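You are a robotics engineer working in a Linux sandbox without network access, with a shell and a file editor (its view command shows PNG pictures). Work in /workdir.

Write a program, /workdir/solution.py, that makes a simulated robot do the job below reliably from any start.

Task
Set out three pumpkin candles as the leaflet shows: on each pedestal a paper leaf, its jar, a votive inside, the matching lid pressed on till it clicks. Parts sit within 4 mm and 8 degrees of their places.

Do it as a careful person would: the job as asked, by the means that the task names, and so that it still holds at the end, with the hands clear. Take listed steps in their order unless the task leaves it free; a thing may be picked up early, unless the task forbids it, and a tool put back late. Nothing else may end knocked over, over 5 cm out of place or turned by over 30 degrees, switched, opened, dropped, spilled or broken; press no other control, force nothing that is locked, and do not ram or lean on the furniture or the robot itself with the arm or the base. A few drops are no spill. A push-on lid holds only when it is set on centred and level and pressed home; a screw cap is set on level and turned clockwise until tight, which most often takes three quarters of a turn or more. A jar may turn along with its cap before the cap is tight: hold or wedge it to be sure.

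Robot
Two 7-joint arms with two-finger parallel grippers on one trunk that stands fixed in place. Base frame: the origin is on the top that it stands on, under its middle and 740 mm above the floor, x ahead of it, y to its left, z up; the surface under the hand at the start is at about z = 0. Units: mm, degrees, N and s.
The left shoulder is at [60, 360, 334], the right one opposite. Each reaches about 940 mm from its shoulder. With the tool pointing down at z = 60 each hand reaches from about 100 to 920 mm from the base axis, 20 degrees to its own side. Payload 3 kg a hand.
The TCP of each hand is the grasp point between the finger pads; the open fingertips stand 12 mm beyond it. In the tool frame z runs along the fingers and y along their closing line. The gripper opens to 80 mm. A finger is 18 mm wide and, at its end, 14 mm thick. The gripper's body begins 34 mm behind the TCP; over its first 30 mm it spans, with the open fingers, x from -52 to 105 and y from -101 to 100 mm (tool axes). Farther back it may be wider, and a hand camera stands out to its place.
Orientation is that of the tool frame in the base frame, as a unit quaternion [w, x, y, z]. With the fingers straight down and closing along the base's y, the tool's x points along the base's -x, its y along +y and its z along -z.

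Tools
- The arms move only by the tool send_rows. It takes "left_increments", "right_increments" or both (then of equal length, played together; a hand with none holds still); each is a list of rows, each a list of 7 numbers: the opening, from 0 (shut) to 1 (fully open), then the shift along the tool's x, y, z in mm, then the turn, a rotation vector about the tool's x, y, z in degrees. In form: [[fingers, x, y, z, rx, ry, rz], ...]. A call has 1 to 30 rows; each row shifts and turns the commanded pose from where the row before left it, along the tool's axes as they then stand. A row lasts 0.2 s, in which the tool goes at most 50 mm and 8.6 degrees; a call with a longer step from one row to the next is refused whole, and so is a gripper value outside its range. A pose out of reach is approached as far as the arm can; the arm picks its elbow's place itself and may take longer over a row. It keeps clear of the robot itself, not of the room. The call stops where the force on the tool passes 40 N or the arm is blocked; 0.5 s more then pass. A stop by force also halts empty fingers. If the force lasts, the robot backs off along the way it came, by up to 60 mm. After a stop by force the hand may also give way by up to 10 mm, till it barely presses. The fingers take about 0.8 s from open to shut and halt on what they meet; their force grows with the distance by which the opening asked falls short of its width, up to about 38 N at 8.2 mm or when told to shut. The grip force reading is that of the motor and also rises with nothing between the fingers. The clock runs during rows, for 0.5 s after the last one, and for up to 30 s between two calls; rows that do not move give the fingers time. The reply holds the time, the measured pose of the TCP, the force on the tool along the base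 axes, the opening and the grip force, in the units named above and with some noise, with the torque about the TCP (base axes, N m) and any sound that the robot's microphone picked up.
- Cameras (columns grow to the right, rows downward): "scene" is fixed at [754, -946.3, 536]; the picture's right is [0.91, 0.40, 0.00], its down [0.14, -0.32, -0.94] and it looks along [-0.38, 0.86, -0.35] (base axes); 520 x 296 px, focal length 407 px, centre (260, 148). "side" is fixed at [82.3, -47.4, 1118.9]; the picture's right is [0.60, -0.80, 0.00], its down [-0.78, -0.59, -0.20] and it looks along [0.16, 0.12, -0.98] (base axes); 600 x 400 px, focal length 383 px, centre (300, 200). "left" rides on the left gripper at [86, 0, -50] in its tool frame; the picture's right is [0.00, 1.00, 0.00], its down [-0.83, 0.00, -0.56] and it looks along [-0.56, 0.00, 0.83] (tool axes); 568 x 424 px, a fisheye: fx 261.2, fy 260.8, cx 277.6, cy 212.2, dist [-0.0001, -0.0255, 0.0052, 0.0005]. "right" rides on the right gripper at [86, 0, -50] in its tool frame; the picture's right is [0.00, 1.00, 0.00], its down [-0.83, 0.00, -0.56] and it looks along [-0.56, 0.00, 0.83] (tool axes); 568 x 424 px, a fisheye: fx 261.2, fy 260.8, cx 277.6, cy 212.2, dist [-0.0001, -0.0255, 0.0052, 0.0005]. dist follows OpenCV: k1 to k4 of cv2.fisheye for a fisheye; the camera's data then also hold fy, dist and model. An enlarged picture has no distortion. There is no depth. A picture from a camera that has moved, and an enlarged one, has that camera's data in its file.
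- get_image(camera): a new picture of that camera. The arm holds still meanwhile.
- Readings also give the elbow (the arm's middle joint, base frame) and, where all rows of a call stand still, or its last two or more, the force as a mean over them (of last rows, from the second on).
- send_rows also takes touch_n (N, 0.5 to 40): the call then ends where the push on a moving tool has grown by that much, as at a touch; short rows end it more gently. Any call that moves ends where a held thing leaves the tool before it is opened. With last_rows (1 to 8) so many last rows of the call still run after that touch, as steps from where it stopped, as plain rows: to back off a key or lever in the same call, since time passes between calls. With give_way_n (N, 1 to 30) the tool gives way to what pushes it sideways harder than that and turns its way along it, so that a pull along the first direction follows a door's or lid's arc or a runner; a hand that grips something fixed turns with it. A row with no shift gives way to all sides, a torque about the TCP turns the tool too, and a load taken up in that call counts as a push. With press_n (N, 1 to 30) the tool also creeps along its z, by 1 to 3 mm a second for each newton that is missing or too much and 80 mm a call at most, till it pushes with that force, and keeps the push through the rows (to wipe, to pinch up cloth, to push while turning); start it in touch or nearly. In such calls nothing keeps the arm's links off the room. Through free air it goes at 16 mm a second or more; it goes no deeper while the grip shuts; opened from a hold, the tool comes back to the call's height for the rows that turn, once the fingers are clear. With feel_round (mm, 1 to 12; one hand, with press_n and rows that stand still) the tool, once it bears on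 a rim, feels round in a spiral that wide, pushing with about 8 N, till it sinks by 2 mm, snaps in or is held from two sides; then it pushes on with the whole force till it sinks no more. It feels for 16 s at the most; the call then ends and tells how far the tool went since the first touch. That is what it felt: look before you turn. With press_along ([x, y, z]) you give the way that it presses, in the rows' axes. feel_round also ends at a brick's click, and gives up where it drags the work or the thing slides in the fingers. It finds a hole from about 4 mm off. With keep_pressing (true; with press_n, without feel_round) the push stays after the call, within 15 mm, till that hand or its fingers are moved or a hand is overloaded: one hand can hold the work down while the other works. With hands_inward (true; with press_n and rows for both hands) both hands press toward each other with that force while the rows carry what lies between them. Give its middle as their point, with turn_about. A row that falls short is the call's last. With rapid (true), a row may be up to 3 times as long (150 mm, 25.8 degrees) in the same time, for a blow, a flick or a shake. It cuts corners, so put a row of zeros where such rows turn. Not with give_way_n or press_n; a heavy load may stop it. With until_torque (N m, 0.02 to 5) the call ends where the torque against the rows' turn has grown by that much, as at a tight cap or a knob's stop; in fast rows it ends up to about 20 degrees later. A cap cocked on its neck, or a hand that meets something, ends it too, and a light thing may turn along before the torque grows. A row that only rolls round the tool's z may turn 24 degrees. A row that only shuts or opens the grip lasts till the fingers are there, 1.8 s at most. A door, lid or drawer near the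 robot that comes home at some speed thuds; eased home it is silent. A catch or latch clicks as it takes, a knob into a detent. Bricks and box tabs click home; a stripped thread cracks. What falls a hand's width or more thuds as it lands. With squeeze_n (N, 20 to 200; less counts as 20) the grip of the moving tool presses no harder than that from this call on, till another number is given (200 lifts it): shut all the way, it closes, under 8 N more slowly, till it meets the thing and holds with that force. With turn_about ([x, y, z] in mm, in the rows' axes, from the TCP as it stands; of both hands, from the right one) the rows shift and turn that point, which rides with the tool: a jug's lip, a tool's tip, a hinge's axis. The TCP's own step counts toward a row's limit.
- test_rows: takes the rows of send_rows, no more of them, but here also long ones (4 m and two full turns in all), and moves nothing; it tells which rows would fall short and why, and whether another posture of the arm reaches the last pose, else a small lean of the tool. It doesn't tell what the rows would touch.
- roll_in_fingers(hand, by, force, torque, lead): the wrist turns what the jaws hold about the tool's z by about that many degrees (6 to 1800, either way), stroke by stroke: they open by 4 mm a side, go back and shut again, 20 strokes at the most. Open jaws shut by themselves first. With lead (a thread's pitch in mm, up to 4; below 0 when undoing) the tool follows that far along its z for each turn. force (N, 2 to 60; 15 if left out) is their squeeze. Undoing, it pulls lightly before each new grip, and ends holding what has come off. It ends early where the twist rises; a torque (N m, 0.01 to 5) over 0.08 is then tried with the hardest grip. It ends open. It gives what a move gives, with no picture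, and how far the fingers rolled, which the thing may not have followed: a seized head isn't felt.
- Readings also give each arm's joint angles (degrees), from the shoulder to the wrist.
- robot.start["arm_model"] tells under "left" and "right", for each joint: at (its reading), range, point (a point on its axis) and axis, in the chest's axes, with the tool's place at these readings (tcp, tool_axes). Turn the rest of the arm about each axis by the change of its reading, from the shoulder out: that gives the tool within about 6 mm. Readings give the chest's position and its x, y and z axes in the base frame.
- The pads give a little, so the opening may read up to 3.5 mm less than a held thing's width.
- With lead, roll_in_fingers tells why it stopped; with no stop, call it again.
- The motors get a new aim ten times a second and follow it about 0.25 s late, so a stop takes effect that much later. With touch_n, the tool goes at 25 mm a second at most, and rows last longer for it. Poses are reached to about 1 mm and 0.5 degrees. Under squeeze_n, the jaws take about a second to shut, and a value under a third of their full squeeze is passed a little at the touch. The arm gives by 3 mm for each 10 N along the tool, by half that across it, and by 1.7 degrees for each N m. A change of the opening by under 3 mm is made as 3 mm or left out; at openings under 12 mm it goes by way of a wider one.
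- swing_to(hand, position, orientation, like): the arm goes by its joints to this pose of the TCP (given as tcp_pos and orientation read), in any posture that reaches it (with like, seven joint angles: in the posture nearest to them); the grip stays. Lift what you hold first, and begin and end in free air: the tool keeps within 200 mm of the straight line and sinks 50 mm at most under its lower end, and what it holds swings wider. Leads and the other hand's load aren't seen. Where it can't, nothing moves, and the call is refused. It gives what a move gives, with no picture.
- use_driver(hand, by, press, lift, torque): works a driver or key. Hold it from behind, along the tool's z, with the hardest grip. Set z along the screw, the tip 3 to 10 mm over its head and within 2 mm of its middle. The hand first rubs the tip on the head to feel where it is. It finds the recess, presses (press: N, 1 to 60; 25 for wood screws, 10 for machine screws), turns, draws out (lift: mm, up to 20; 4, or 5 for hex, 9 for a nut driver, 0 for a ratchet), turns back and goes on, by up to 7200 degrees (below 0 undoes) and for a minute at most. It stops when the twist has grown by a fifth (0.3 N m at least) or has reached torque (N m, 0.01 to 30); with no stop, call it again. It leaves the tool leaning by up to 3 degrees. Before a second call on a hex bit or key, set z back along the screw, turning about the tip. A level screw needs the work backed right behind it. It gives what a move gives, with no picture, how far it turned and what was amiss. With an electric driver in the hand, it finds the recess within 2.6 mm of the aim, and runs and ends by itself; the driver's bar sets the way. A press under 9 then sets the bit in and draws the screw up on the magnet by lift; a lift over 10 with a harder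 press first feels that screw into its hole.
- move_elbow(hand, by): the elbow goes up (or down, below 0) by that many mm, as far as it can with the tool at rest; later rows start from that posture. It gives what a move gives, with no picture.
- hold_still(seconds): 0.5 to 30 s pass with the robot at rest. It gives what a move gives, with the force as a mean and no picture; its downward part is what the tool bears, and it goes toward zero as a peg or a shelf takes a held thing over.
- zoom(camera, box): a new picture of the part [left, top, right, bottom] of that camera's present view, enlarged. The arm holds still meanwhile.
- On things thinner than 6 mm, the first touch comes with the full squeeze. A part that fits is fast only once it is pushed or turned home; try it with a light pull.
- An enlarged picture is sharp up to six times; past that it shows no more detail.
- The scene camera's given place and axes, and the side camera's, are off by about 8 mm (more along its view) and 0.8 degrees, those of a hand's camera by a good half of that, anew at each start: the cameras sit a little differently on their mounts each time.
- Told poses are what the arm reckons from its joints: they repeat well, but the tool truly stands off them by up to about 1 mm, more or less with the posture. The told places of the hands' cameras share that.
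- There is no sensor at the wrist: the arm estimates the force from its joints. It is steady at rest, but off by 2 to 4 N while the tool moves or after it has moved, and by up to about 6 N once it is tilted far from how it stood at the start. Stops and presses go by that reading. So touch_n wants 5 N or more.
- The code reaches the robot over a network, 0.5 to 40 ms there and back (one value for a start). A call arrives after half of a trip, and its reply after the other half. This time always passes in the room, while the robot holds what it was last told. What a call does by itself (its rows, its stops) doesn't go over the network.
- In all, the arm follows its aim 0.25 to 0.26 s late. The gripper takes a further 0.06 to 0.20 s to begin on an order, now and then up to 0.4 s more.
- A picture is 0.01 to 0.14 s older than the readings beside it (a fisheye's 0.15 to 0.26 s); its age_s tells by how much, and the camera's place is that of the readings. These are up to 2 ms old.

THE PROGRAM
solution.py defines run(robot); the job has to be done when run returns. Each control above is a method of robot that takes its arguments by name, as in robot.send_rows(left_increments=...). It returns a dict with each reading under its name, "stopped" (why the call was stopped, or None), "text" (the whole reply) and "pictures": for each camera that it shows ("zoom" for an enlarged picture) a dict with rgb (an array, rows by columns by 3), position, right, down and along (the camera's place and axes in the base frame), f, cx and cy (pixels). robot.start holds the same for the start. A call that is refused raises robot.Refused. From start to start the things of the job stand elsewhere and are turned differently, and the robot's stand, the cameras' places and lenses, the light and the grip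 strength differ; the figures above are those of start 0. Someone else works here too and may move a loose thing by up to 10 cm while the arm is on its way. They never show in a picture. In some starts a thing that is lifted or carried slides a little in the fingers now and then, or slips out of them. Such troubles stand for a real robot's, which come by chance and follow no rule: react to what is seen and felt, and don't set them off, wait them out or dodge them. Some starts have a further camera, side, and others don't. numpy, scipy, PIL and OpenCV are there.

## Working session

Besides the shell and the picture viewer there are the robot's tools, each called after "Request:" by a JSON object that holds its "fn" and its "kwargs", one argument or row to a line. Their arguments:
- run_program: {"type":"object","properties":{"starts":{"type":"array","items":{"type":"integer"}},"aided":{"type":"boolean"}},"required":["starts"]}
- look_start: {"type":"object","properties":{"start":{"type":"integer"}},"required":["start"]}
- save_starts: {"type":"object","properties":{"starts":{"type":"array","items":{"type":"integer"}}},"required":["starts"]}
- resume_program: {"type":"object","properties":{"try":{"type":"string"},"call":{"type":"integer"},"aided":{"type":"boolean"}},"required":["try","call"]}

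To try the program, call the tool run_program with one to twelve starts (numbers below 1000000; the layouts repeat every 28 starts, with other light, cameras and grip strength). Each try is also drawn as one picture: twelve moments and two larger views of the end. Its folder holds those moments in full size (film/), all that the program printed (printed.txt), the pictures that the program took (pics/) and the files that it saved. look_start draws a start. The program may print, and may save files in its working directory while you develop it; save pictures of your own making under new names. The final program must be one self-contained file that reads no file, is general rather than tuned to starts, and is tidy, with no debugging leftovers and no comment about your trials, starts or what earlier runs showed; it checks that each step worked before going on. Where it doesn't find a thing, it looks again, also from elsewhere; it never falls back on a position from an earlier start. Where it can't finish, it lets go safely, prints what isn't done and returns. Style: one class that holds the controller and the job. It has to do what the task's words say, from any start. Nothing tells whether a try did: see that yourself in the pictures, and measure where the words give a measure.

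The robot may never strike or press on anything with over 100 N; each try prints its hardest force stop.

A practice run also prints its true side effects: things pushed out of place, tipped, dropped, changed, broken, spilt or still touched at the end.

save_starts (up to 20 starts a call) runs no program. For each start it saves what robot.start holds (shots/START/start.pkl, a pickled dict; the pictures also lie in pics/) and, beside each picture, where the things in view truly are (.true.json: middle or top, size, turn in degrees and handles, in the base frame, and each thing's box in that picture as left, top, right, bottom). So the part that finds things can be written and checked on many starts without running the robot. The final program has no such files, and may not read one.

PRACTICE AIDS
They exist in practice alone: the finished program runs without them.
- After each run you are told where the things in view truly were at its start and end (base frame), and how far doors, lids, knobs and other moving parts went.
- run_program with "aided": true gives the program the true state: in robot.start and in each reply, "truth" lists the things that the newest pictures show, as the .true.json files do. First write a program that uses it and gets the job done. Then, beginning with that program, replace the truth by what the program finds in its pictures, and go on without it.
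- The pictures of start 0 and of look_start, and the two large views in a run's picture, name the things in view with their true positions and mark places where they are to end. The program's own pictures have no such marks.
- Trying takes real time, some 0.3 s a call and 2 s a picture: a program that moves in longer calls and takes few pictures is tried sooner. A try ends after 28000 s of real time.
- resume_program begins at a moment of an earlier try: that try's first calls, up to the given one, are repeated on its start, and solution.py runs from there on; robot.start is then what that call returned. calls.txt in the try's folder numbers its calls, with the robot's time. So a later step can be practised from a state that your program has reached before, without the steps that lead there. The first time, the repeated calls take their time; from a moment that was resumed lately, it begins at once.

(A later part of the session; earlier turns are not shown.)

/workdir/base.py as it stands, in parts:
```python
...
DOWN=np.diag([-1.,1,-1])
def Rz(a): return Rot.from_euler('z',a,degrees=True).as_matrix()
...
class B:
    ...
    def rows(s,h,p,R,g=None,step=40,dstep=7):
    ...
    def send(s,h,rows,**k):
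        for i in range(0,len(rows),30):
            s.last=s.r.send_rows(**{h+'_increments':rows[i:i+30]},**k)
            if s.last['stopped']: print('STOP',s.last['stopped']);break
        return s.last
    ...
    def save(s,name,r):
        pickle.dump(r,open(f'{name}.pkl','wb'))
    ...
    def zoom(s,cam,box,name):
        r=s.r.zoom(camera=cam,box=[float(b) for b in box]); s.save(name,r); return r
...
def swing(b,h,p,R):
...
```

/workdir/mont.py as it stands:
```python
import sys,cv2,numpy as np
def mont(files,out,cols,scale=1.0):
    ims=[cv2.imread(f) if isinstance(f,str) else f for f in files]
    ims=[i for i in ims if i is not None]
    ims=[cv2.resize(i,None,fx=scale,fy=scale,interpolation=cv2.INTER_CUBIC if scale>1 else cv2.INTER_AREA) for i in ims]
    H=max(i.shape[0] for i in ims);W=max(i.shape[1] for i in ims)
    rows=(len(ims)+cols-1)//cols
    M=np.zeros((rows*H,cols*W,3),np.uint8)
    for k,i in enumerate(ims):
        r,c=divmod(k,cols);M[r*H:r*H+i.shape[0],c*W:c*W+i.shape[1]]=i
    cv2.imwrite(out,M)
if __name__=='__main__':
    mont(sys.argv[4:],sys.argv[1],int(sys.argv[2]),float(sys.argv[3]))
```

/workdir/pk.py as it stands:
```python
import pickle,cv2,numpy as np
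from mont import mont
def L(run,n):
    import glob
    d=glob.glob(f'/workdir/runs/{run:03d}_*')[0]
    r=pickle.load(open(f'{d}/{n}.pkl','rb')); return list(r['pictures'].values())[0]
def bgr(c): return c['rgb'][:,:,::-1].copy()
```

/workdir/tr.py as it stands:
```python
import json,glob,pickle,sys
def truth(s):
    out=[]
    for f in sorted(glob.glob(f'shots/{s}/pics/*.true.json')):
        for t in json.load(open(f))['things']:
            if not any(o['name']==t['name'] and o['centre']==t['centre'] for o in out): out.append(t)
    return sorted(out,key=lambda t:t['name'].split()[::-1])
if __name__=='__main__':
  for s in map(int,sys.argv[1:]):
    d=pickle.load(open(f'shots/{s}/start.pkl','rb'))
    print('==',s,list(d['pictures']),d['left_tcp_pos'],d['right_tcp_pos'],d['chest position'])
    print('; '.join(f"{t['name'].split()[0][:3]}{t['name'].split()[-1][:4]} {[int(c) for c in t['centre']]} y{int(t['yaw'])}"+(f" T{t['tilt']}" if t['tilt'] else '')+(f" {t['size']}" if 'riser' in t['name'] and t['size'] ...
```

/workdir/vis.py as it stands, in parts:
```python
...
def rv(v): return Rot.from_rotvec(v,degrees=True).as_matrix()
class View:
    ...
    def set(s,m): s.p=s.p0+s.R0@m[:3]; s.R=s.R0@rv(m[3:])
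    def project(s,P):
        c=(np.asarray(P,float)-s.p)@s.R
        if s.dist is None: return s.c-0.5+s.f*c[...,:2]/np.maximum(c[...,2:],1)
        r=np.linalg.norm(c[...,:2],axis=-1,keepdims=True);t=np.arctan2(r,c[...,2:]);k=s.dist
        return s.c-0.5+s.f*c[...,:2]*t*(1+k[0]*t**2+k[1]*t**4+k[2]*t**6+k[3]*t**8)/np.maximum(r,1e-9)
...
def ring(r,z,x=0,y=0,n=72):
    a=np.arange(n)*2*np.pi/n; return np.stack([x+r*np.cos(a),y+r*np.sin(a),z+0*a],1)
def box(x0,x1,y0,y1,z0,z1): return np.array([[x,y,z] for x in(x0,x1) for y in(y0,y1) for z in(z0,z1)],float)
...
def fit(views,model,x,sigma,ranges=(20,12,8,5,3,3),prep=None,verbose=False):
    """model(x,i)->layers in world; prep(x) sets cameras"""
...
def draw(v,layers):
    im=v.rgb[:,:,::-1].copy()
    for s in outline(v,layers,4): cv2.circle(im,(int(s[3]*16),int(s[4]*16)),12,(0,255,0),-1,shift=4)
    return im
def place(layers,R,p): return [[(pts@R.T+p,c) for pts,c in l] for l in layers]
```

```bash
cd /workdir; grep -E "stopped|no |REFUSED|STOP" runs/007_start20/printed.txt | cut -c1-200; cat > m_leaf.py <<'E'
from vis import *
from pk import *
import os,pickle
np.set_printoptions(suppress=True,linewidth=200)
def riser(R,p):
    discs=[[(np.vstack([ring(41.9,h-1,s*135),ring(41.9,h-8,s*135)]),True)] for s,h in((0,75),(-1,40),(1,56))]
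    return place(discs+[[(box(-184.8,184.8,-54.8,54.8,0,17),True)]],R,p)
have=lambda n:[k for k in range(7) if os.path.exists(f'runs/007_start20/{n}{k}.pkl')]
V=[View(L(7,f'riser{k}')) for k in have('riser')]
def prep(x):
    for v in V:v.set(x[:6])
x,q=fit(V,lambda x,i:riser(rv([0,0,x[8]]),[x[6],x[7],0]),[0]*6+[341,187,-90],[5]*3+[.5]*3+[3,3,1],(20,12,8,5,3,3),prep);print(x.round(2),q)
cal=x[:6];np.save('cal20.npy',cal)
ims=[]
for n,c,yaw,z in (('birch',(476,342),-81,1),('maple',(543,497),10,17),('oak',(311,596),-180,1)):
    k=have(n)[0];v=View(L(7,f'{n}{k}'),cal);print(n,have(n))
    X,Y=np.meshgrid(np.arange(-80,80,.25),np.arange(70,-70,-.25))
    P=np.stack([X,Y,0*X],-1)@rv([0,0,yaw]).T+[*c,z]
    uv=v.project(P).astype(np.float32);im=cv2.remap(v.rgb[:,:,::-1],uv[...,0],uv[...,1],cv2.INTER_CUBIC)
    cv2.imwrite(f'v/{n}_top.png',im);ims.append(im)
ims+=[bgr(L(7,f'lid{k}'))[::-1,::-1] for k in have('lid')]
mont(ims,'v/a.png',3,0.8)
E
python3 m_leaf.py
```

```text
no oak 3
[  3.76   3.69  -7.49   0.49  -0.31  -0.02 340.36 185.47 -89.87] 0.85590535
birch [0, 1, 2, 3]
maple [0, 1, 2, 3]
oak [0, 1, 2, 4]
```

View /workdir/v/a.png

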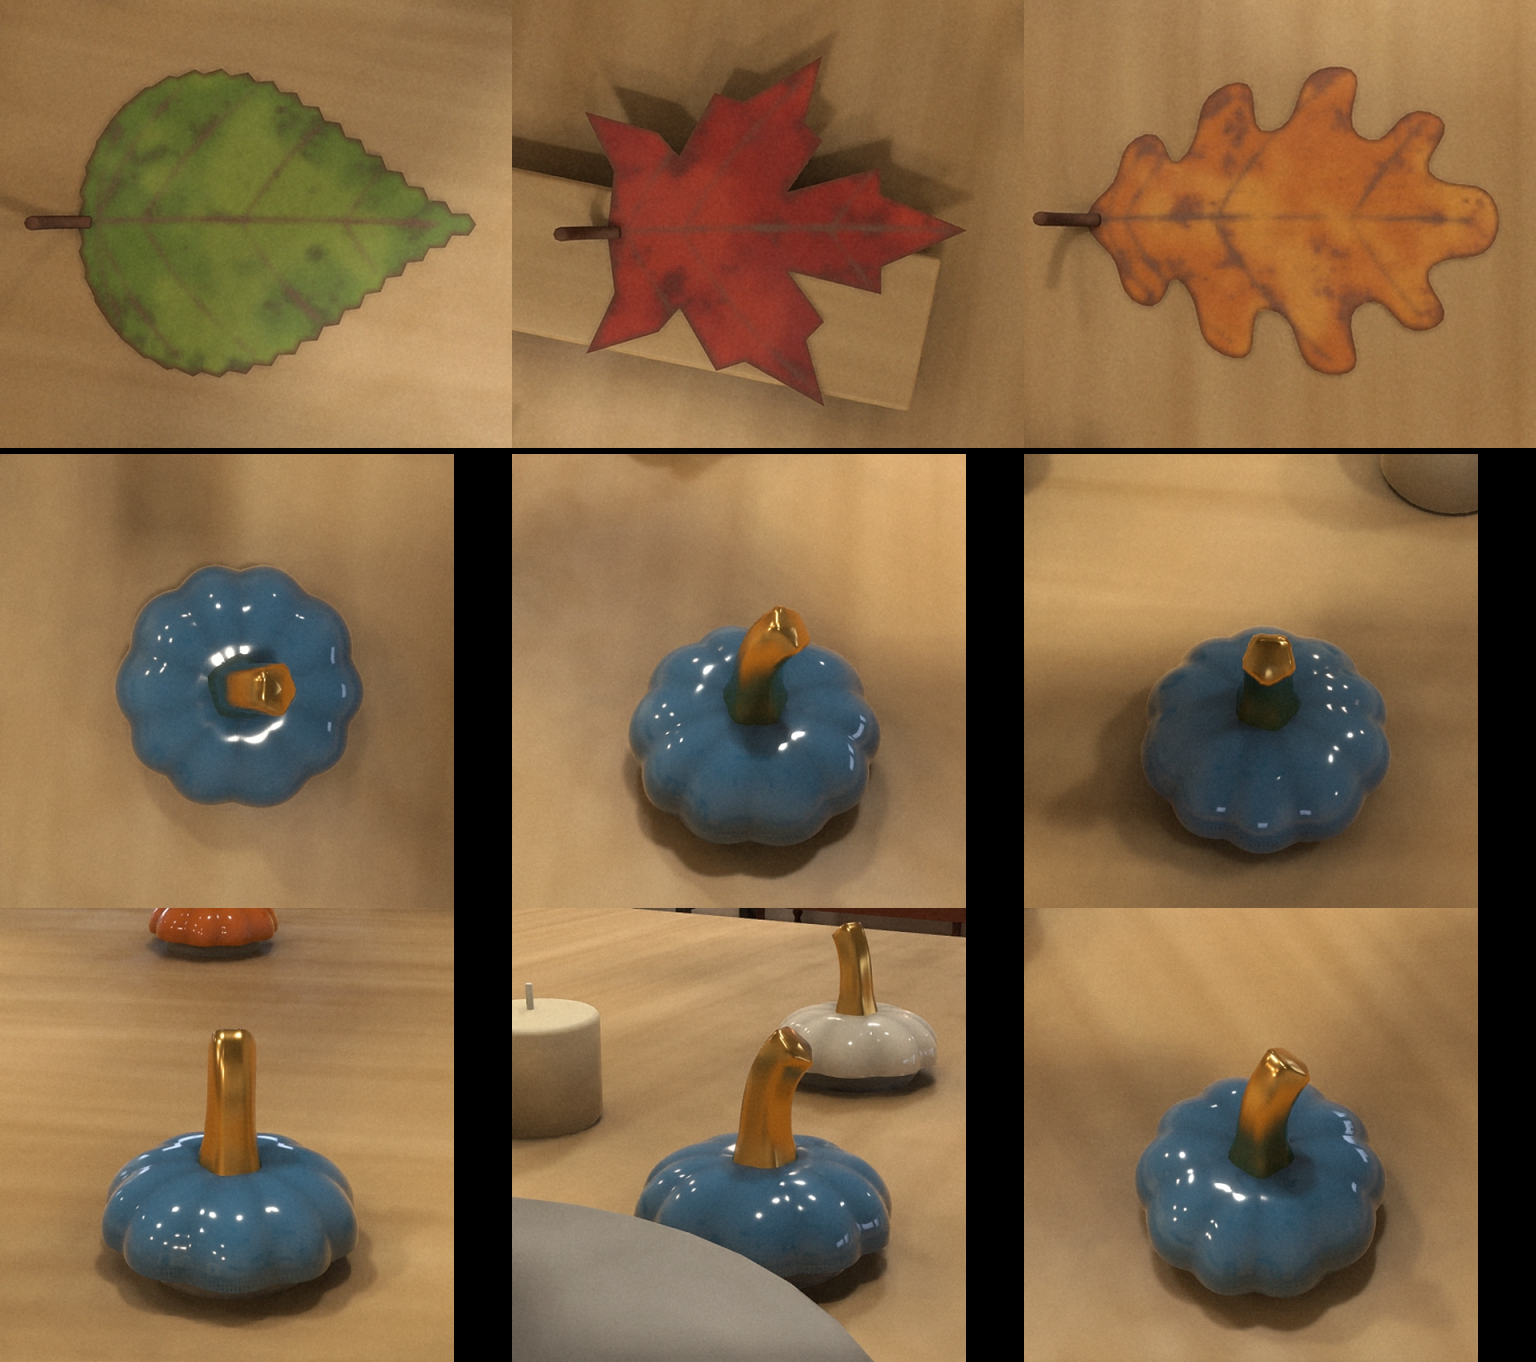

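```bash
cd /workdir; cat > m_leaf2.py <<'E'
from vis import *
from pk import *
import os,pickle
np.set_printoptions(suppress=True,linewidth=200)
cal=np.load('cal20.npy')
have=lambda n:[k for k in range(7) if os.path.exists(f'runs/007_start20/{n}{k}.pkl')]
def tube(path,r):
    path=np.array(path,float);t=np.gradient(path,axis=0);t/=np.linalg.norm(t,axis=1)[:,None]
    a=np.arange(10)*np.pi/5;r=np.broadcast_to(r,len(path))
    rs=[np.stack([p[0]+k*np.cos(a)*d[1],k*np.sin(a),p[1]-k*np.cos(a)*d[0]],1) for p,d,k in zip(path,t,r)]
    return [(np.vstack(rs[i:i+2]),True) for i in range(len(rs)-1)]
out={};ims=[]
for n,c,yaw,z,x0 in (('birch',(476,342),-81,0,-52),('maple',(543,497),10,16,-46),('oak',(311,596),-180,0,-56)):
    im=cv2.GaussianBlur(cv2.imread(f'v/{n}_top.png').astype(np.float32),(0,0),1.2);l=np.log(im+12)
    f=np.dstack([l[...,2]-l[...,1],l[...,1]-l[...,0]]);t=np.median(f[:30].reshape(-1,2),0)
    d=np.linalg.norm(f-t,axis=2);lum=l.mean(2);bh=cv2.morphologyEx(lum,cv2.MORPH_BLACKHAT,np.ones((9,9)))
    m=((d>0.2) if n=='maple' else (d>0.12)|(bh>0.12)).astype(np.uint8)
    m=cv2.morphologyEx(m,cv2.MORPH_CLOSE,np.ones((3,3)))
    cs=max(cv2.findContours(m,0,1)[0],key=len);m[:]=0;cv2.fillPoly(m,[cs],1)
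    m[265:300,:int((x0+80-2.5)*4)]=0
    m=cv2.morphologyEx(m,cv2.MORPH_OPEN,np.ones((3,3)))
    if n=='birch': m=(cv2.GaussianBlur(m.astype(np.float32),(0,0),7)>.5).astype(np.uint8)
    cs=max(cv2.findContours(m,0,1)[0],key=len)
    p=cv2.approxPolyDP(cs,{'maple':5,'birch':1.6,'oak':1.8}[n],True)[:,0]*[.25,-.25]+[-80,70]
    V=[View(L(7,f'{n}{k}'),cal) for k in have(n)]
    sp=[x0+2,2.5,x0-4,4,x0-9,9,x0-12,17,x0-14,27]
    def model(x,i):
        P=x[23:].reshape(-1,2);d=x[11:23].reshape(4,3)[i]
        return place([tube(x[:10].reshape(-1,2),x[10]),[(np.column_stack([P,P[:,0]*0+.7]),False)]],rv([0,0,yaw]),np.array([*c,z])+d)
    x=np.concatenate([sp,[2],np.zeros(12),p.ravel()])
    x,q=fit(V,model,x,[0]*11+[.3,.3,.3]+[1]*9+[0]*p.size,(8,5))
    for it in range(2): x,q=fit(V,model,x,[2,.5,2,.5,1,1,2,.5,2,2]+[.3]+[.3]*12+[.3]*p.size,(8,5,3,3))
    P=x[23:].reshape(-1,2)
    print(n,q,len(P),x[:23].round(1),P.min(0).round(1),P.max(0).round(1))
    print(P.round(1).ravel().tolist())
    out[n]=(P,x[:11]);ims+=[draw(V[i],model(x,i)) for i in (0,3)]
pickle.dump(out,open('leaves.pkl','wb'))
def lobes(rz,dent):
    a=np.radians(np.linspace(-18,18,9));k=1-dent*(1-np.cos(5*a))
    return [(np.vstack([np.stack([r*k*np.cos(a+j*np.pi/5),r*k*np.sin(a+j*np.pi/5),z+0*a],1) for r,z in rz]+[[0,0,rz[0][1]],[0,0,rz[-1][1]]]),True) for j in range(10)]
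ks=[0,1,2,3,5]
V=[View(L(7,f'lid{k}'),cal) for k in ks]+[View(L(6,f'lid{k}'),np.load('cal0.npy')) for k in (1,2,4)]
def lid(x,i):
    d=x[-24:].reshape(8,3)[i]
    c=np.array([381,-87,0] if i<5 else [473.5,-10,0]);yaw=x[0] if i<5 else x[1]
    L=[tube(x[15:23].reshape(4,2),x[23:27]),lobes(x[3:15].reshape(6,2),x[2])]
    return place(L,rv([0,0,yaw]),c+d)
x=[-174,5,.08,25.5,6.5,26.3,9,25.6,13,23.5,17,19.9,20.5,13.3,23,0,22,.3,32,2.5,41,6,47,6,4.8,4.6,4.2]+[0]*24
x,q=fit(V,lid,x,[3,3]+[0]*25+[1.5]*24,(20,12,8))
for it in range(2): x,q=fit(V,lid,x,[3,3,.02]+[1]*24+[.5]*24,(8,5,5,3,3))
print(q,x.round(2))
ims+=[draw(V[i],lid(x,i)) for i in (0,1,6)]
V=[View(L(7,f'vot{k}'),cal) for k in range(3)]
def vot(x,i=0): return place([[(np.vstack([ring(x[2],0),ring(x[2],x[3]-1.5),ring(x[2]-1,x[3])]),True)]],np.eye(3),np.array([x[0],x[1],0])+x[4:].reshape(3,3)[i])
x,q=fit(V,vot,[489,184,18.5,30]+[0]*9,[3,3,1,5]+[.5]*9,(30,20,12,8,5,3));print('vot',x.round(2),q)
mont(ims,'v/a.png',3,0.8)
E
python3 m_leaf2.py
```

```text
birch 0.66213155 63 [-51.3   1.9 -60.1   3.8 -61.4   8.4 -63.3  17.  -63.3  25.4   1.9   0.3   0.1   1.6  -1.2  -0.2   1.7  -0.6   0.8   2.    0.5   0.1   1.4] [-54.6 -47.2] [67. 48.]
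[-20.4, 47.2, -28.4, 45.1, -35.2, 41.7, -42.1, 36.0, -46.2, 30.5, -49.5, 25.9, -51.8, 20.5, -54.5, 11.3, -54.6, -9.5, -53.0, -17.8, -42.7, -34.9, -35.5, -41.4, -28.3, -44.7, -22.5, -45.8, -17.0, -45.9, -13.8, -47.2, -11.2, -47.1, -6.2, -45.1, 4.0, -43.5, 7.0, -41.0, 11.5, -39.5, 14.8, -36.4, 18.7, -34.5, 21.3, -31.3, 25.3, -29.3, 27.6, -26.9, 31.2, -25.3, 34.5, -21.8, 38.1, -20.2, 41.1, -16.6, 43.9, -15.1, 46.8, -12.1, 51.1, -10.3, 54.6, -7.4, 58.9, -5.7, 60.8, -3.6, 65.8, -2.1, 66.7, -1.0, 67.0, 0.5, 66.3, 1.8, 61.2, 3.4, 58.3, 6.1, 53.9, 7.9, 51.8, 10.6, 47.2, 12.4, 44.6, 15.6, 40.8, 17.0, 37.7, 21.0, 34.9, 21.8, 31.9, 25.7, 28.2, 27.1, 25.9, 30.4, 22.0, 31.9, 19.2, 35.8, 14.2, 37.4, 11.5, 39.8, 7.5, 41.4, 5.3, 43.7, 0.4, 44.3, -3.0, 46.4, -7.6, 46.3, -10.7, 48.0, -14.5, 47.1]
maple 0.84775895 28 [-44.6   2.9 -50.5   4.1 -54.7   9.6 -58.9  17.  -60.5  28.7   1.4  -0.1  -0.1   1.7  -1.2  -0.2   1.8  -0.6  -0.4   1.3  -0.2   4.4   3.4] [-56.5 -56.3] [61.3 52. ]
[61.3, -1.8, 35.5, 9.0, 34.6, 17.3, 6.6, 10.7, 16.5, 25.8, 11.3, 31.7, 16.4, 52.0, -7.4, 38.1, -16.6, 40.6, -27.6, 21.4, -35.2, 28.8, -56.5, 34.8, -48.3, 16.8, -48.9, -0.7, -46.5, -2.0, -49.7, -5.1, -47.7, -21.4, -56.5, -40.0, -34.5, -33.5, -27.4, -25.9, -16.2, -45.4, -7.2, -42.6, 17.3, -56.3, 12.0, -36.8, 16.9, -29.9, 6.2, -14.4, 34.8, -21.5, 35.3, -13.2]
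oak 0.92004156 99 [-55.6   2.8 -61.    4.4 -65.3   9.5 -69.2  17.1 -69.6  25.2   0.8  -0.   -0.    0.9  -0.5  -0.1   0.8  -0.4   0.1   0.4  -0.5   0.    0.4] [-59.6 -46.9] [68.1 49.1]
[-47.4, 25.1, -49.4, 21.3, -52.1, 13.0, -57.7, 7.2, -59.6, 4.5, -58.5, 3.7, -58.6, -3.5, -51.8, -11.2, -49.1, -20.1, -45.4, -24.4, -40.7, -25.7, -38.2, -24.6, -36.4, -22.5, -34.6, -18.3, -33.5, -17.2, -31.8, -17.3, -29.7, -19.3, -27.1, -24.0, -25.0, -33.0, -23.3, -36.7, -20.5, -39.3, -15.0, -41.8, -11.8, -41.7, -9.4, -40.2, -7.8, -29.2, -6.6, -27.3, -2.8, -26.8, 0.5, -28.3, 3.2, -31.5, 6.5, -40.7, 8.8, -44.2, 10.8, -45.6, 14.8, -46.9, 21.0, -46.5, 23.0, -45.0, 23.9, -42.7, 22.0, -31.2, 22.2, -28.8, 24.5, -25.5, 27.0, -24.3, 31.3, -24.7, 38.5, -31.9, 41.0, -33.1, 45.2, -33.2, 49.0, -31.7, 50.9, -29.5, 51.1, -26.7, 46.5, -18.2, 46.2, -15.0, 48.2, -12.8, 50.6, -11.4, 60.5, -10.0, 63.3, -9.1, 66.5, -5.8, 68.1, -1.9, 67.7, 5.4, 66.0, 8.3, 64.2, 10.5, 60.8, 11.9, 51.5, 13.1, 48.7, 14.4, 46.5, 16.7, 46.2, 19.3, 51.1, 28.2, 51.3, 31.2, 50.2, 32.9, 46.5, 35.0, 42.2, 35.4, 37.8, 33.1, 31.0, 26.3, 27.3, 26.4, 25.4, 27.2, 22.7, 29.9, 22.1, 33.1, 24.0, 43.5, 23.8, 46.3, 22.0, 48.2, 19.2, 49.1, 14.2, 48.9, 9.7, 47.1, 6.2, 41.8, 3.8, 34.2, -0.6, 29.5, -5.6, 29.0, -7.7, 31.7, -8.7, 40.8, -9.5, 42.5, -11.3, 44.0, -14.2, 44.2, -19.4, 42.3, -23.1, 39.1, -24.6, 36.3, -27.0, 26.5, -29.0, 22.5, -31.7, 19.7, -34.1, 20.2, -37.0, 26.0, -39.2, 27.8, -42.3, 28.2]
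0.5274509 [-176.1     4.58    0.07   25.72    7.1    26.36    8.51   25.46   13.84   23.68   16.66   19.91   20.02   13.59   22.22   -0.12   21.95   -0.03   31.49    2.08   40.69    5.9    45.55    6.31
    4.85    4.94    4.77   -0.23   -2.57    0.31   -0.76   -1.13    0.23   -1.09   -1.9     0.29   -4.04   -2.05   -2.65    0.18   -0.94    0.64    0.3     0.22   -1.14    0.72   -9.33   -3.94
   -0.81   -1.77   -3.19]
vot [490.36 182.24  18.33  29.77  -0.22  -0.     1.36   1.35   0.05  -1.06  -1.1   -0.1    1.1 ] 0.72438455
```

View /workdir/v/a.png

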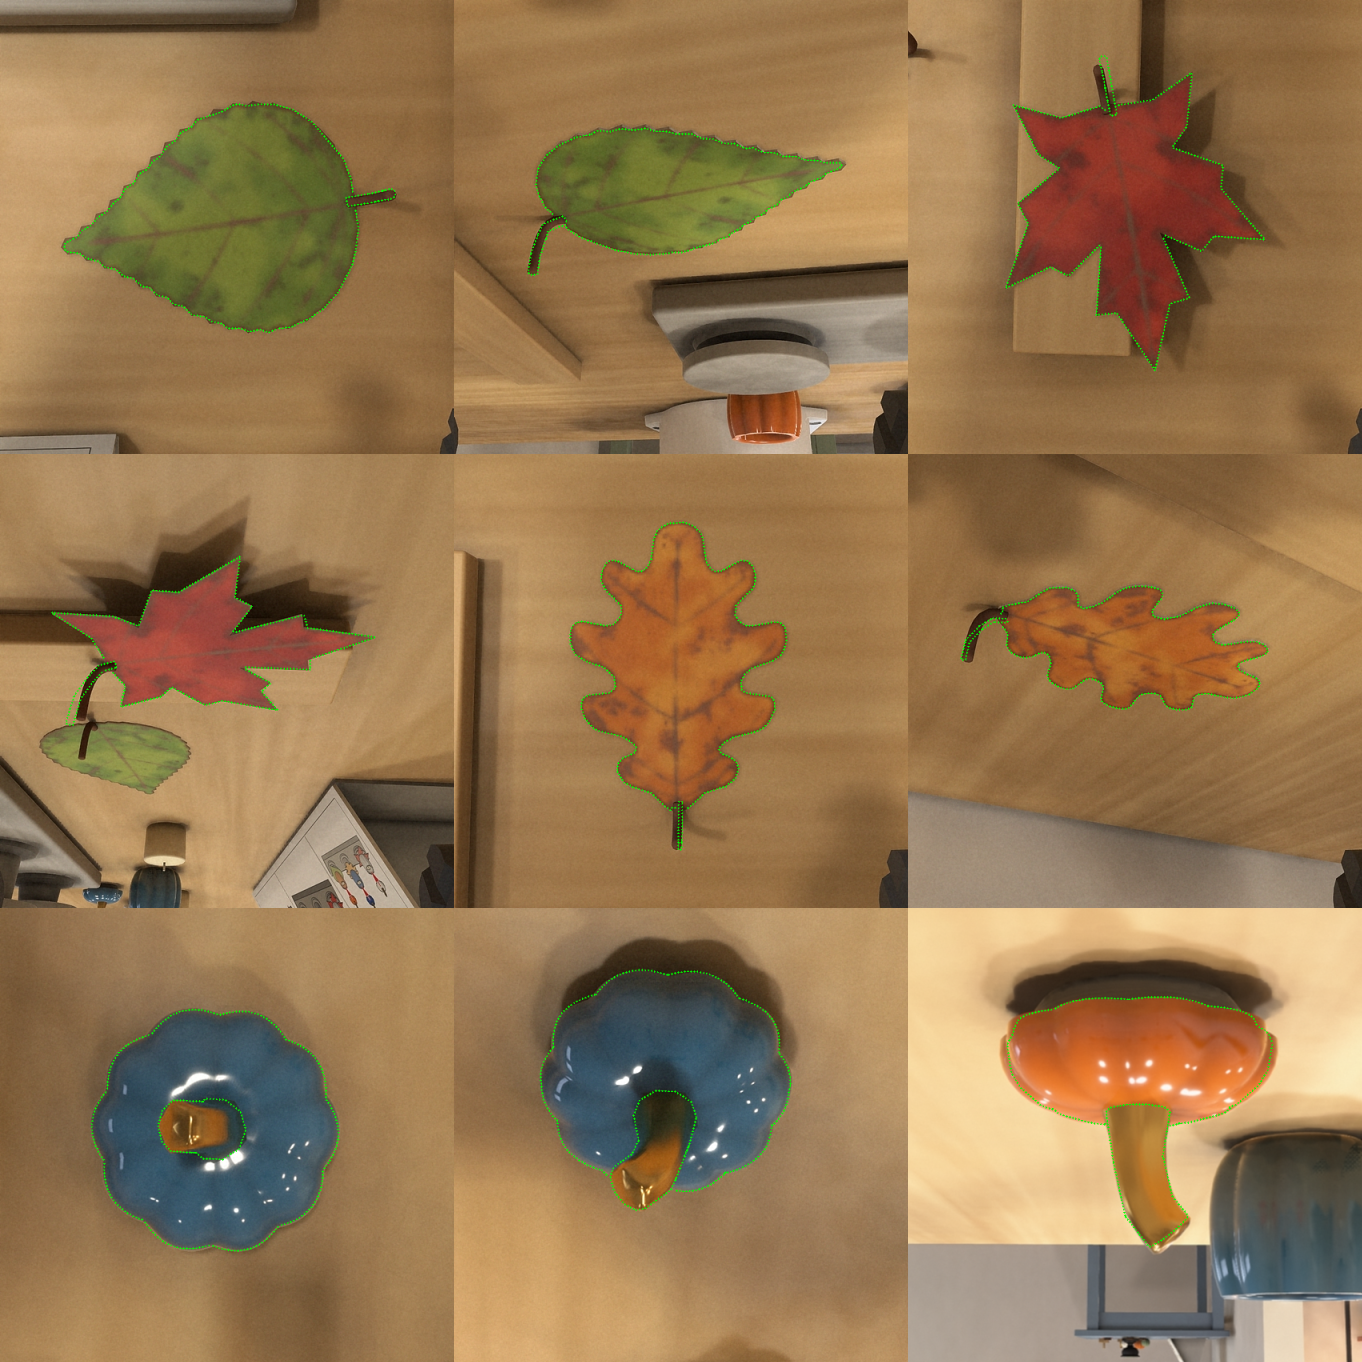

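```bash
cd /workdir; cat > shapes0.py <<'E'
import numpy as np
HALF={
'maple':[61.3,0,35.4,11.1,34.7,19.4,6.4,12.6,16.7,27.9,11.6,34.2,16.8,54.2,-7.3,40.4,-16.4,43,-27.5,23.6,-34.9,31.1,-56.5,37.4,-48,19.1,-49.5,0],
'oak':[68.3,0,67.6,4.4,64,9.6,60.6,11,51,12.3,46.3,15.9,46.4,18.8,51.2,27.5,50.9,30.8,46,34.2,41.6,34.2,38,32.3,31.1,25.6,27.1,25.3,22.4,29.3,22.1,32.2,24,43,22.5,46.6,19.8,47.9,14.5,47.9,9.5,45.8,6.3,41.1,3.5,32.8,0,28.9,-5.9,28.2,-7.8,30.5,-9.3,41.3,-11.6,42.9,-14.6,43,-20,40.8,-23.2,37.9,-27,25.3,-29.3,20.9,-32.6,18.4,-34.4,19.3,-36.7,24.2,-41.5,27,-46.4,24.8,-49.3,20.7,-52,12.1,-58.7,4.2,-59.3,0],
'birch':[67,0,66,2,61,3.5,51.5,10.5,41,16.8,31.5,25.5,19,35.2,4.6,43.6,-3,45.6,-11.5,47.5,-21,46.6,-28.4,44.9,-35.3,41.6,-42.4,35.5,-49.3,25.6,-53,17.5,-54.6,10,-54.3,0]}
def blade(n):
    h=np.array(HALF[n],float).reshape(-1,2);return np.vstack([h,h[-2:0:-1]*[1,-1]])
E
cat > m_goal.py <<'E'
from vis import *
from pk import *
from shapes0 import *
np.set_printoptions(suppress=True,linewidth=200)
cal=np.load('cal20.npy');ims=[]
for n,c,yaw,z,k,x0 in (('birch',(476,342),-81,0,3,-54.3),('birch',(476,342),-81,0,1,-54.3),('maple',(543,497),10,16,3,-49.5),('maple',(543,497),10,16,2,-49.5),('oak',(311,596),-180,0,2,-59.3),('oak',(311,596),-180,0,4,-59.3)):
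    v=View(L(7,f'{n}{k}'),cal);P=blade(n);P=np.column_stack([P,P[:,0]*0+.7])
    x,q=fit([v],lambda x,i:place([[(P,False)]],rv([0,0,x[3]]),x[:3]),[*c,z,yaw],[3,3,3,3],(12,8,5,3,3));print(n,x.round(1),q)
    X,Z=np.meshgrid(np.arange(-22,10,.1),np.arange(34,-4,-.1))
    uv=v.project(np.stack([X+x0,0*X,Z],-1)@rv([0,0,x[3]]).T+x[:3]).astype(np.float32);im=cv2.remap(v.rgb[:,:,::-1],uv[...,0],uv[...,1],cv2.INTER_CUBIC)
    im=cv2.convertScaleAbs(im,alpha=1.5);im[::50,:]=255;im[:,20::50]=255;im[340]=(0,255,0);im[:,220]=(0,255,0);ims.append(im)
mont(ims,'v/a.png',6,1)
p=L(5,'lf_a');im=bgr(p)[::-1,::-1].copy()
# corners of the riser's plate in the panel
src=np.float32([[79,283],[540,283.5],[532,414],[84,413]]);dst=np.float32([[-185,55],[185,55],[185,-55],[-185,-55]])
g=cv2.cvtColor(im,cv2.COLOR_BGR2GRAY).astype(np.float32)
def line(a,b,ts):
    n=(b-a)[::-1]*[1,-1];n/=np.linalg.norm(n);Q=[]
    for t in ts:
        s=np.arange(-5,5,.1);P=a+(b-a)*t+s[:,None]*n;f=map_coordinates(g,P[:,::-1].T,order=3);Q.append(P[np.argmin(f)])
    vx,vy,x,y=cv2.fitLine(np.float32(Q),cv2.DIST_HUBER,0,.01,.01)[:,0];return np.array([vy,-vx,vx*y-vy*x])
Ls=[line(src[0],src[1],[.02,.04,.25,.3,.35,.4,.58,.65,.7,.75,.97]),line(src[1],src[2],np.linspace(.1,.9,9)),line(src[2],src[3],[.02,.2,.25,.3,.35,.62,.7,.8,.85,.97]),line(src[3],src[0],[.05,.15,.25,.3,.7,.8,.9])]
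src=np.float32([(lambda c:c[:2]/c[2])(np.cross(Ls[i-1],Ls[i])) for i in range(4)]);print(src)
H=cv2.getPerspectiveTransform(src,(dst*[4,-4]+[850,350]).astype(np.float32))
R=cv2.warpPerspective(im,H,(1700,700),flags=cv2.INTER_CUBIC);cv2.imwrite('v/panel.png',R)
for s in(-135,0,135):
    cv2.circle(R,(850+4*s,350),168,(0,255,0));cv2.drawMarker(R,(850+4*s,350),(0,255,0))
cv2.imwrite('v/b.png',R)
E
python3 m_goal.py
```

```text
birch [475.6 342.5   0.5 -81.9] 0.6936416
birch [474.7 342.    1.9 -80.9] 0.579783
maple [543.3 499.6  19.6  10.4] 0.79798037
maple [542.8 494.5  17.1  10.3] 0.9411765
oak [ 310.6  594.9    0.4 -180.2] 0.8951613
oak [ 310.5  594.9    0.5 -180.2] 0.9241706
[[ 78.66305 282.63812]
 [538.76636 284.14545]
 [530.3273  413.18674]
 [ 84.60128 411.89377]]
```

View /workdir/v/a.png

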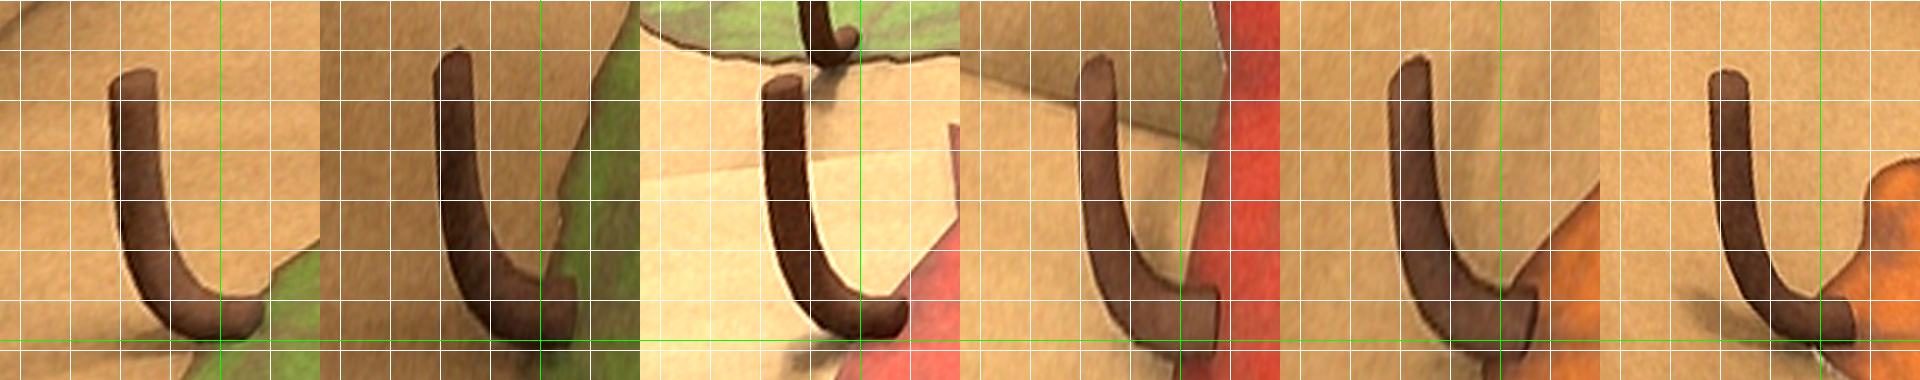

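View /workdir/v/b.png

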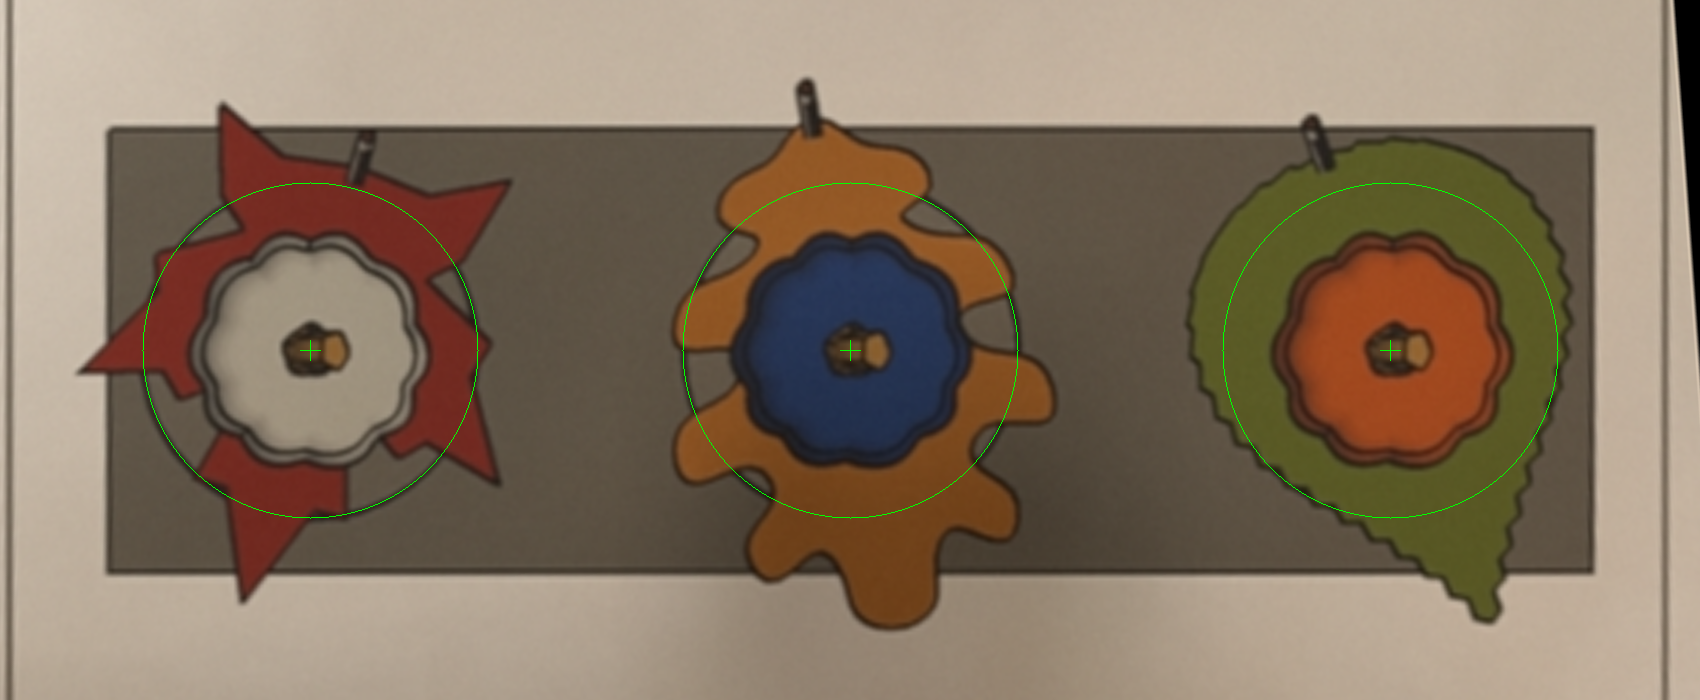

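```bash
cd /workdir; cat > m_goal2.py <<'E'
from vis import *
from pk import *
from shapes0 import *
from scipy.optimize import minimize
im=cv2.imread('v/panel.png');g=cv2.GaussianBlur(im.max(2).astype(np.float32),(0,0),1.2)
bh=cv2.morphologyEx(np.log(g+10),cv2.MORPH_BLACKHAT,np.ones((13,13)));bh=cv2.GaussianBlur(bh,(0,0),2)
for n,s,yaw in(('maple',-135,-105),('oak',0,-82),('birch',135,-70)):
    P=blade(n);Q=np.vstack([np.linspace(a,b,int(np.linalg.norm(a-b))+2) for a,b in zip(P,np.roll(P,-1,0))])
    def uv(x): 
        q=Q*x[3]@rv([0,0,x[2]])[:2,:2].T+x[:2];return (q+[s,0])*[4,-4]+[850,350],np.linalg.norm(q,axis=1)>32
    def c(x):
        u,k=uv(x);return -map_coordinates(bh,u[k][:,::-1].T,order=1).mean()
    r=min((minimize(c,[a,b,yaw+d,1],method='Nelder-Mead',options=dict(initial_simplex=np.array([a,b,yaw+d,1])+np.vstack([np.zeros(4),np.diag([1,1,1,.01])]))) for a in(-2,0,2) for b in(-6,-3,0,3) for d in(-2,2)),key=lambda r:r.fun)
    print(n,r.x.round(2),r.fun,'pedestal centre in leaf frame',(-r.x[:2]@rv([0,0,r.x[2]])[:2,:2]).round(1))
    for u in uv(r.x)[0]: cv2.circle(im,tuple(u.round().astype(int)),0,(0,255,0))
cv2.imwrite('v/b.png',cv2.resize(im,None,fx=.7,fy=.7,interpolation=cv2.INTER_AREA))
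# leaflet sheet geometry: check on all starts
import pickle
from tr import truth
ims=[]
for s in range(28):
    d=pickle.load(open(f'shots/{s}/start.pkl','rb'));t=[t for t in truth(s) if 'leaflet' in t['name']][0]
    R=rv([0,0,t['yaw']]);best=None
    U,W=np.meshgrid(np.arange(45,215,.55),np.arange(115,35,-.55))
    P=np.stack([U,-96.5+W*np.sin(np.radians(33)),W*np.cos(np.radians(33))],-1)@R.T+[*t['centre'][:2],0]
    v=View(d['pictures']['left']);uv=v.project(P).astype(np.float32)
    ims.append(cv2.remap(v.rgb[:,:,::-1],uv[...,0],uv[...,1],cv2.INTER_CUBIC))
mont(ims,'v/a.png',5,1)
E
python3 m_goal2.py
```

```text
maple [  -1.     -3.12 -105.04    1.01] -0.2254464477300644 pedestal centre in leaf frame [-3.3  0.2]
oak [  0.59  -1.93 -79.98   1.01] -0.1811637133359909 pedestal centre in leaf frame [-2.  -0.2]
birch [  1.87  -3.47 -70.15   1.01] -0.26213696599006653 pedestal centre in leaf frame [-3.9 -0.6]
```

View /workdir/v/b.png

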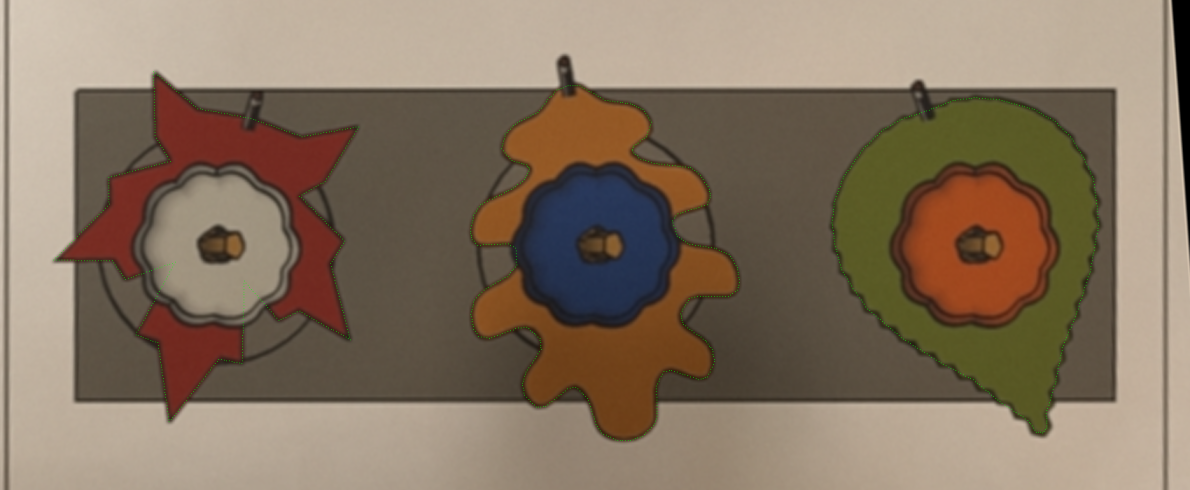

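View /workdir/v/a.png

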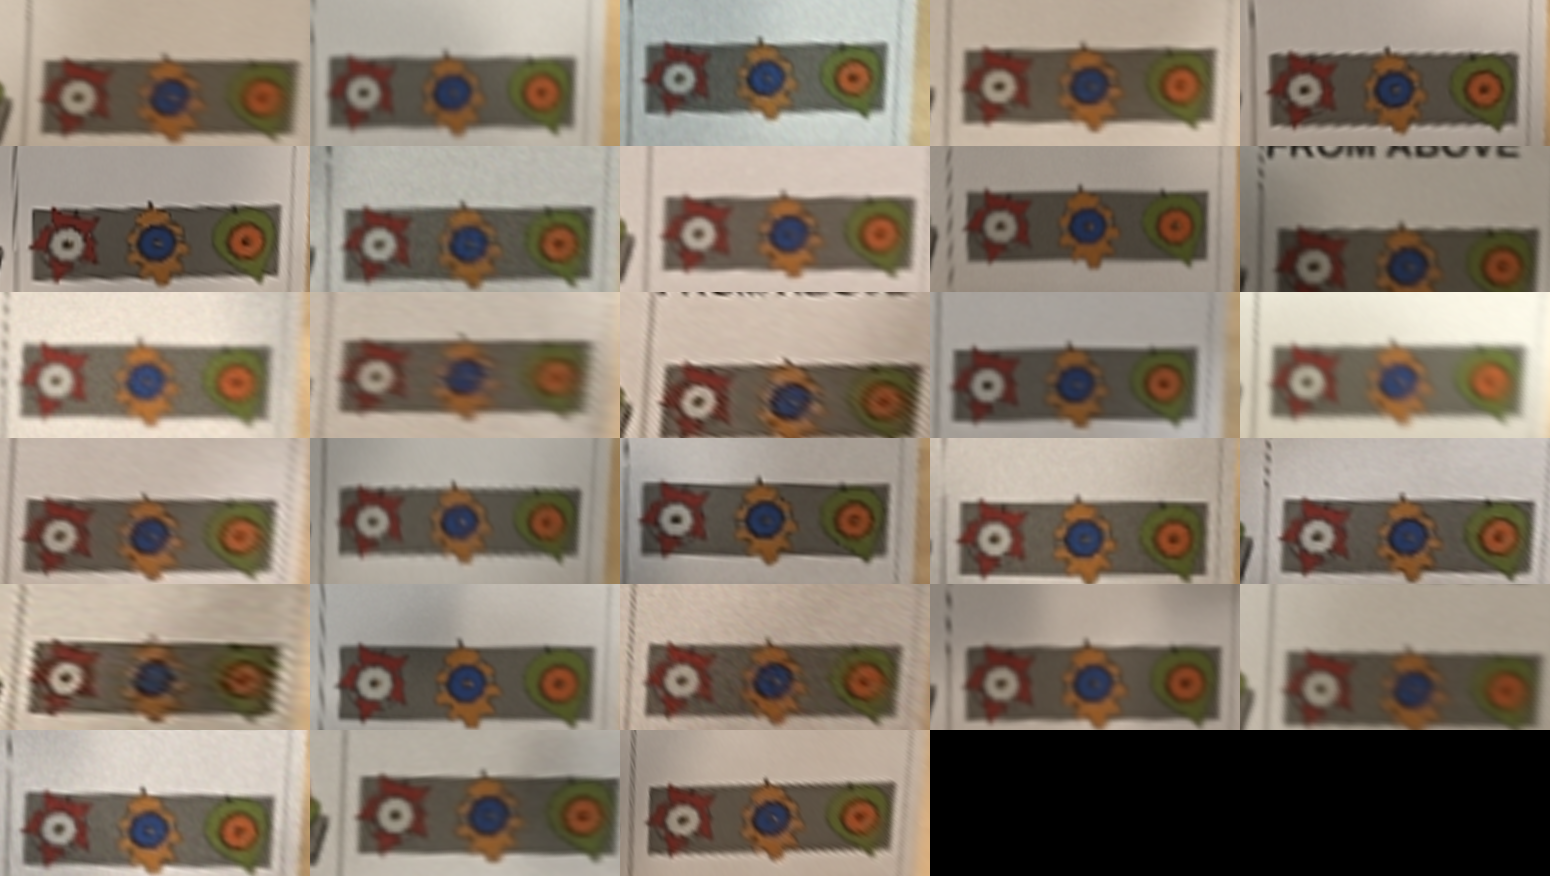

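```bash
cd /workdir; cat > solution.py <<'E'
import sys; sys.path.insert(0,'/workdir')
from base import *
def run(robot):
    b=B(robot);h='left'
    T={t['name']:t for t in robot.start['truth']}
    def tr(n):
        r=robot.get_image(camera='side');print('   TRUTH',[(t['centre'],t['yaw'],t['tilt'],t['foot_top_z']) for t in r['truth'] if t['name']==n])
    def go(p,R,g=None,**k):
        r=b.send(h,b.rows(h,p,R,g,**{a:k.pop(a) for a in list(k) if a=='step'}),**k);show(r,p)
    def show(r,p=None):
        extra={k:v for k,v in r.items() if not k.startswith(('left_','right_','chest','left j')) and k not in('text','truth','pictures','time_s') and v is not None}
        print(p if p is None else np.round(p,1),r['left_tcp_pos'],'F',r['left_contact_force'],'w',r['left_gripper_width'],r['left_grasp_force'],r['time_s'],extra)
    def grip(g,**k): b.g[h]=g;show(b.send(h,[[g,0,0,0,0,0,0]],**k))
    def look(n):
        b.last=robot.hold_still(seconds=.5);b.zoom(h,[157,165,397,405],n)
    up=np.array([0,0,1.])
    Rr=Rz(-87);c=np.array([353,203,0.]);ped=c+Rr@[135,0,56]
    # leaf
    Rl=Rz(-90);p=np.array([410,527,16])+Rl@[-62,0,20];R=Rl@Rz(180)@DOWN
    go([450,300,330],DOWN);swing(b,h,p+up*150,R);go(p+up*80,R,.4);look('leaf_a');go(p,R,step=20);look('leaf_b');grip(0,squeeze_n=20);look('leaf_c');go(p+up*120,R,step=20);look('leaf_d');tr('green birch paper leaf')
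    Rl=Rr@Rz(-70);p=ped+Rl@[-62+3.7,0,20];R=Rl@Rz(180)@DOWN
    swing(b,h,p+up*80,R);look('leaf_e');go(p+up*6,R,step=20);go(p-up*4,R,step=2,touch_n=5);look('leaf_f');grip(.3);go(p+up*80,R,step=20);look('leaf_g');tr('green birch paper leaf');print('goal',ped+Rl@[3.7,0,0])
    # jar
    R=Rz(45-36)@DOWN;p=np.array([485,211,32.])
    go(p+up*150,R,1);go(p+up*80,R);look('jar_a');go(p,R,step=20);grip(0,squeeze_n=20);go(p+up*140,R,step=20);look('jar_b')
    R=Rz(-87+108)@DOWN;p=ped+up*33
    go(p+up*80,R);look('jar_c');go(p+up*6,R,step=20);go(p-up*4,R,step=2,touch_n=6);grip(1);go(p+up*80,R,step=20);look('jar_d');tr('blue pumpkin jar')
    # votive
    R=DOWN;p=np.array([479,9,33.])
    go(p+up*150,R,.7);go(p+up*80,R);look('vot_a');go(p,R,step=20);grip(0,squeeze_n=20);go(p+up*180,R,step=20);look('vot_b')
    p=ped+up*(1+48+13.5)
    go(p+up*95,R);look('vot_c');go(p+up*25,R,step=20);go(p,R,step=4,touch_n=6);look('vot_d');grip(.6);go(p+up*80,R,step=20);look('vot_e');tr('votive candle')
    # lid
    Rl=Rz(14);R=Rl@DOWN;p=np.array([324,-60,36.])
    go(p+up*150,R,.5);go(p+up*80,R);look('lid_a');go(p,R,step=20);grip(0,squeeze_n=200);go(p+up*180,R,step=20);look('lid_b')
    R=Rr@DOWN;p=ped+up*(1+48-6.5+36)
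    go(p+up*80,R);look('lid_c');go(p+up*10,R,step=20);go(p-up*5,R,step=2,touch_n=6);look('lid_d');tr('blue jar lid')
    for k in range(8):
        show(b.send(h,[[0,0,0,1.5,0,0,0],[0]*7]))
        if b.last['stopped'] or b.last['left_contact_force'][2]>30:break
    look('lid_e');grip(.5);go(p+up*80,R,step=20);look('lid_f');tr('blue jar lid');tr('blue pumpkin jar')
E
```

```text
(no output)
```

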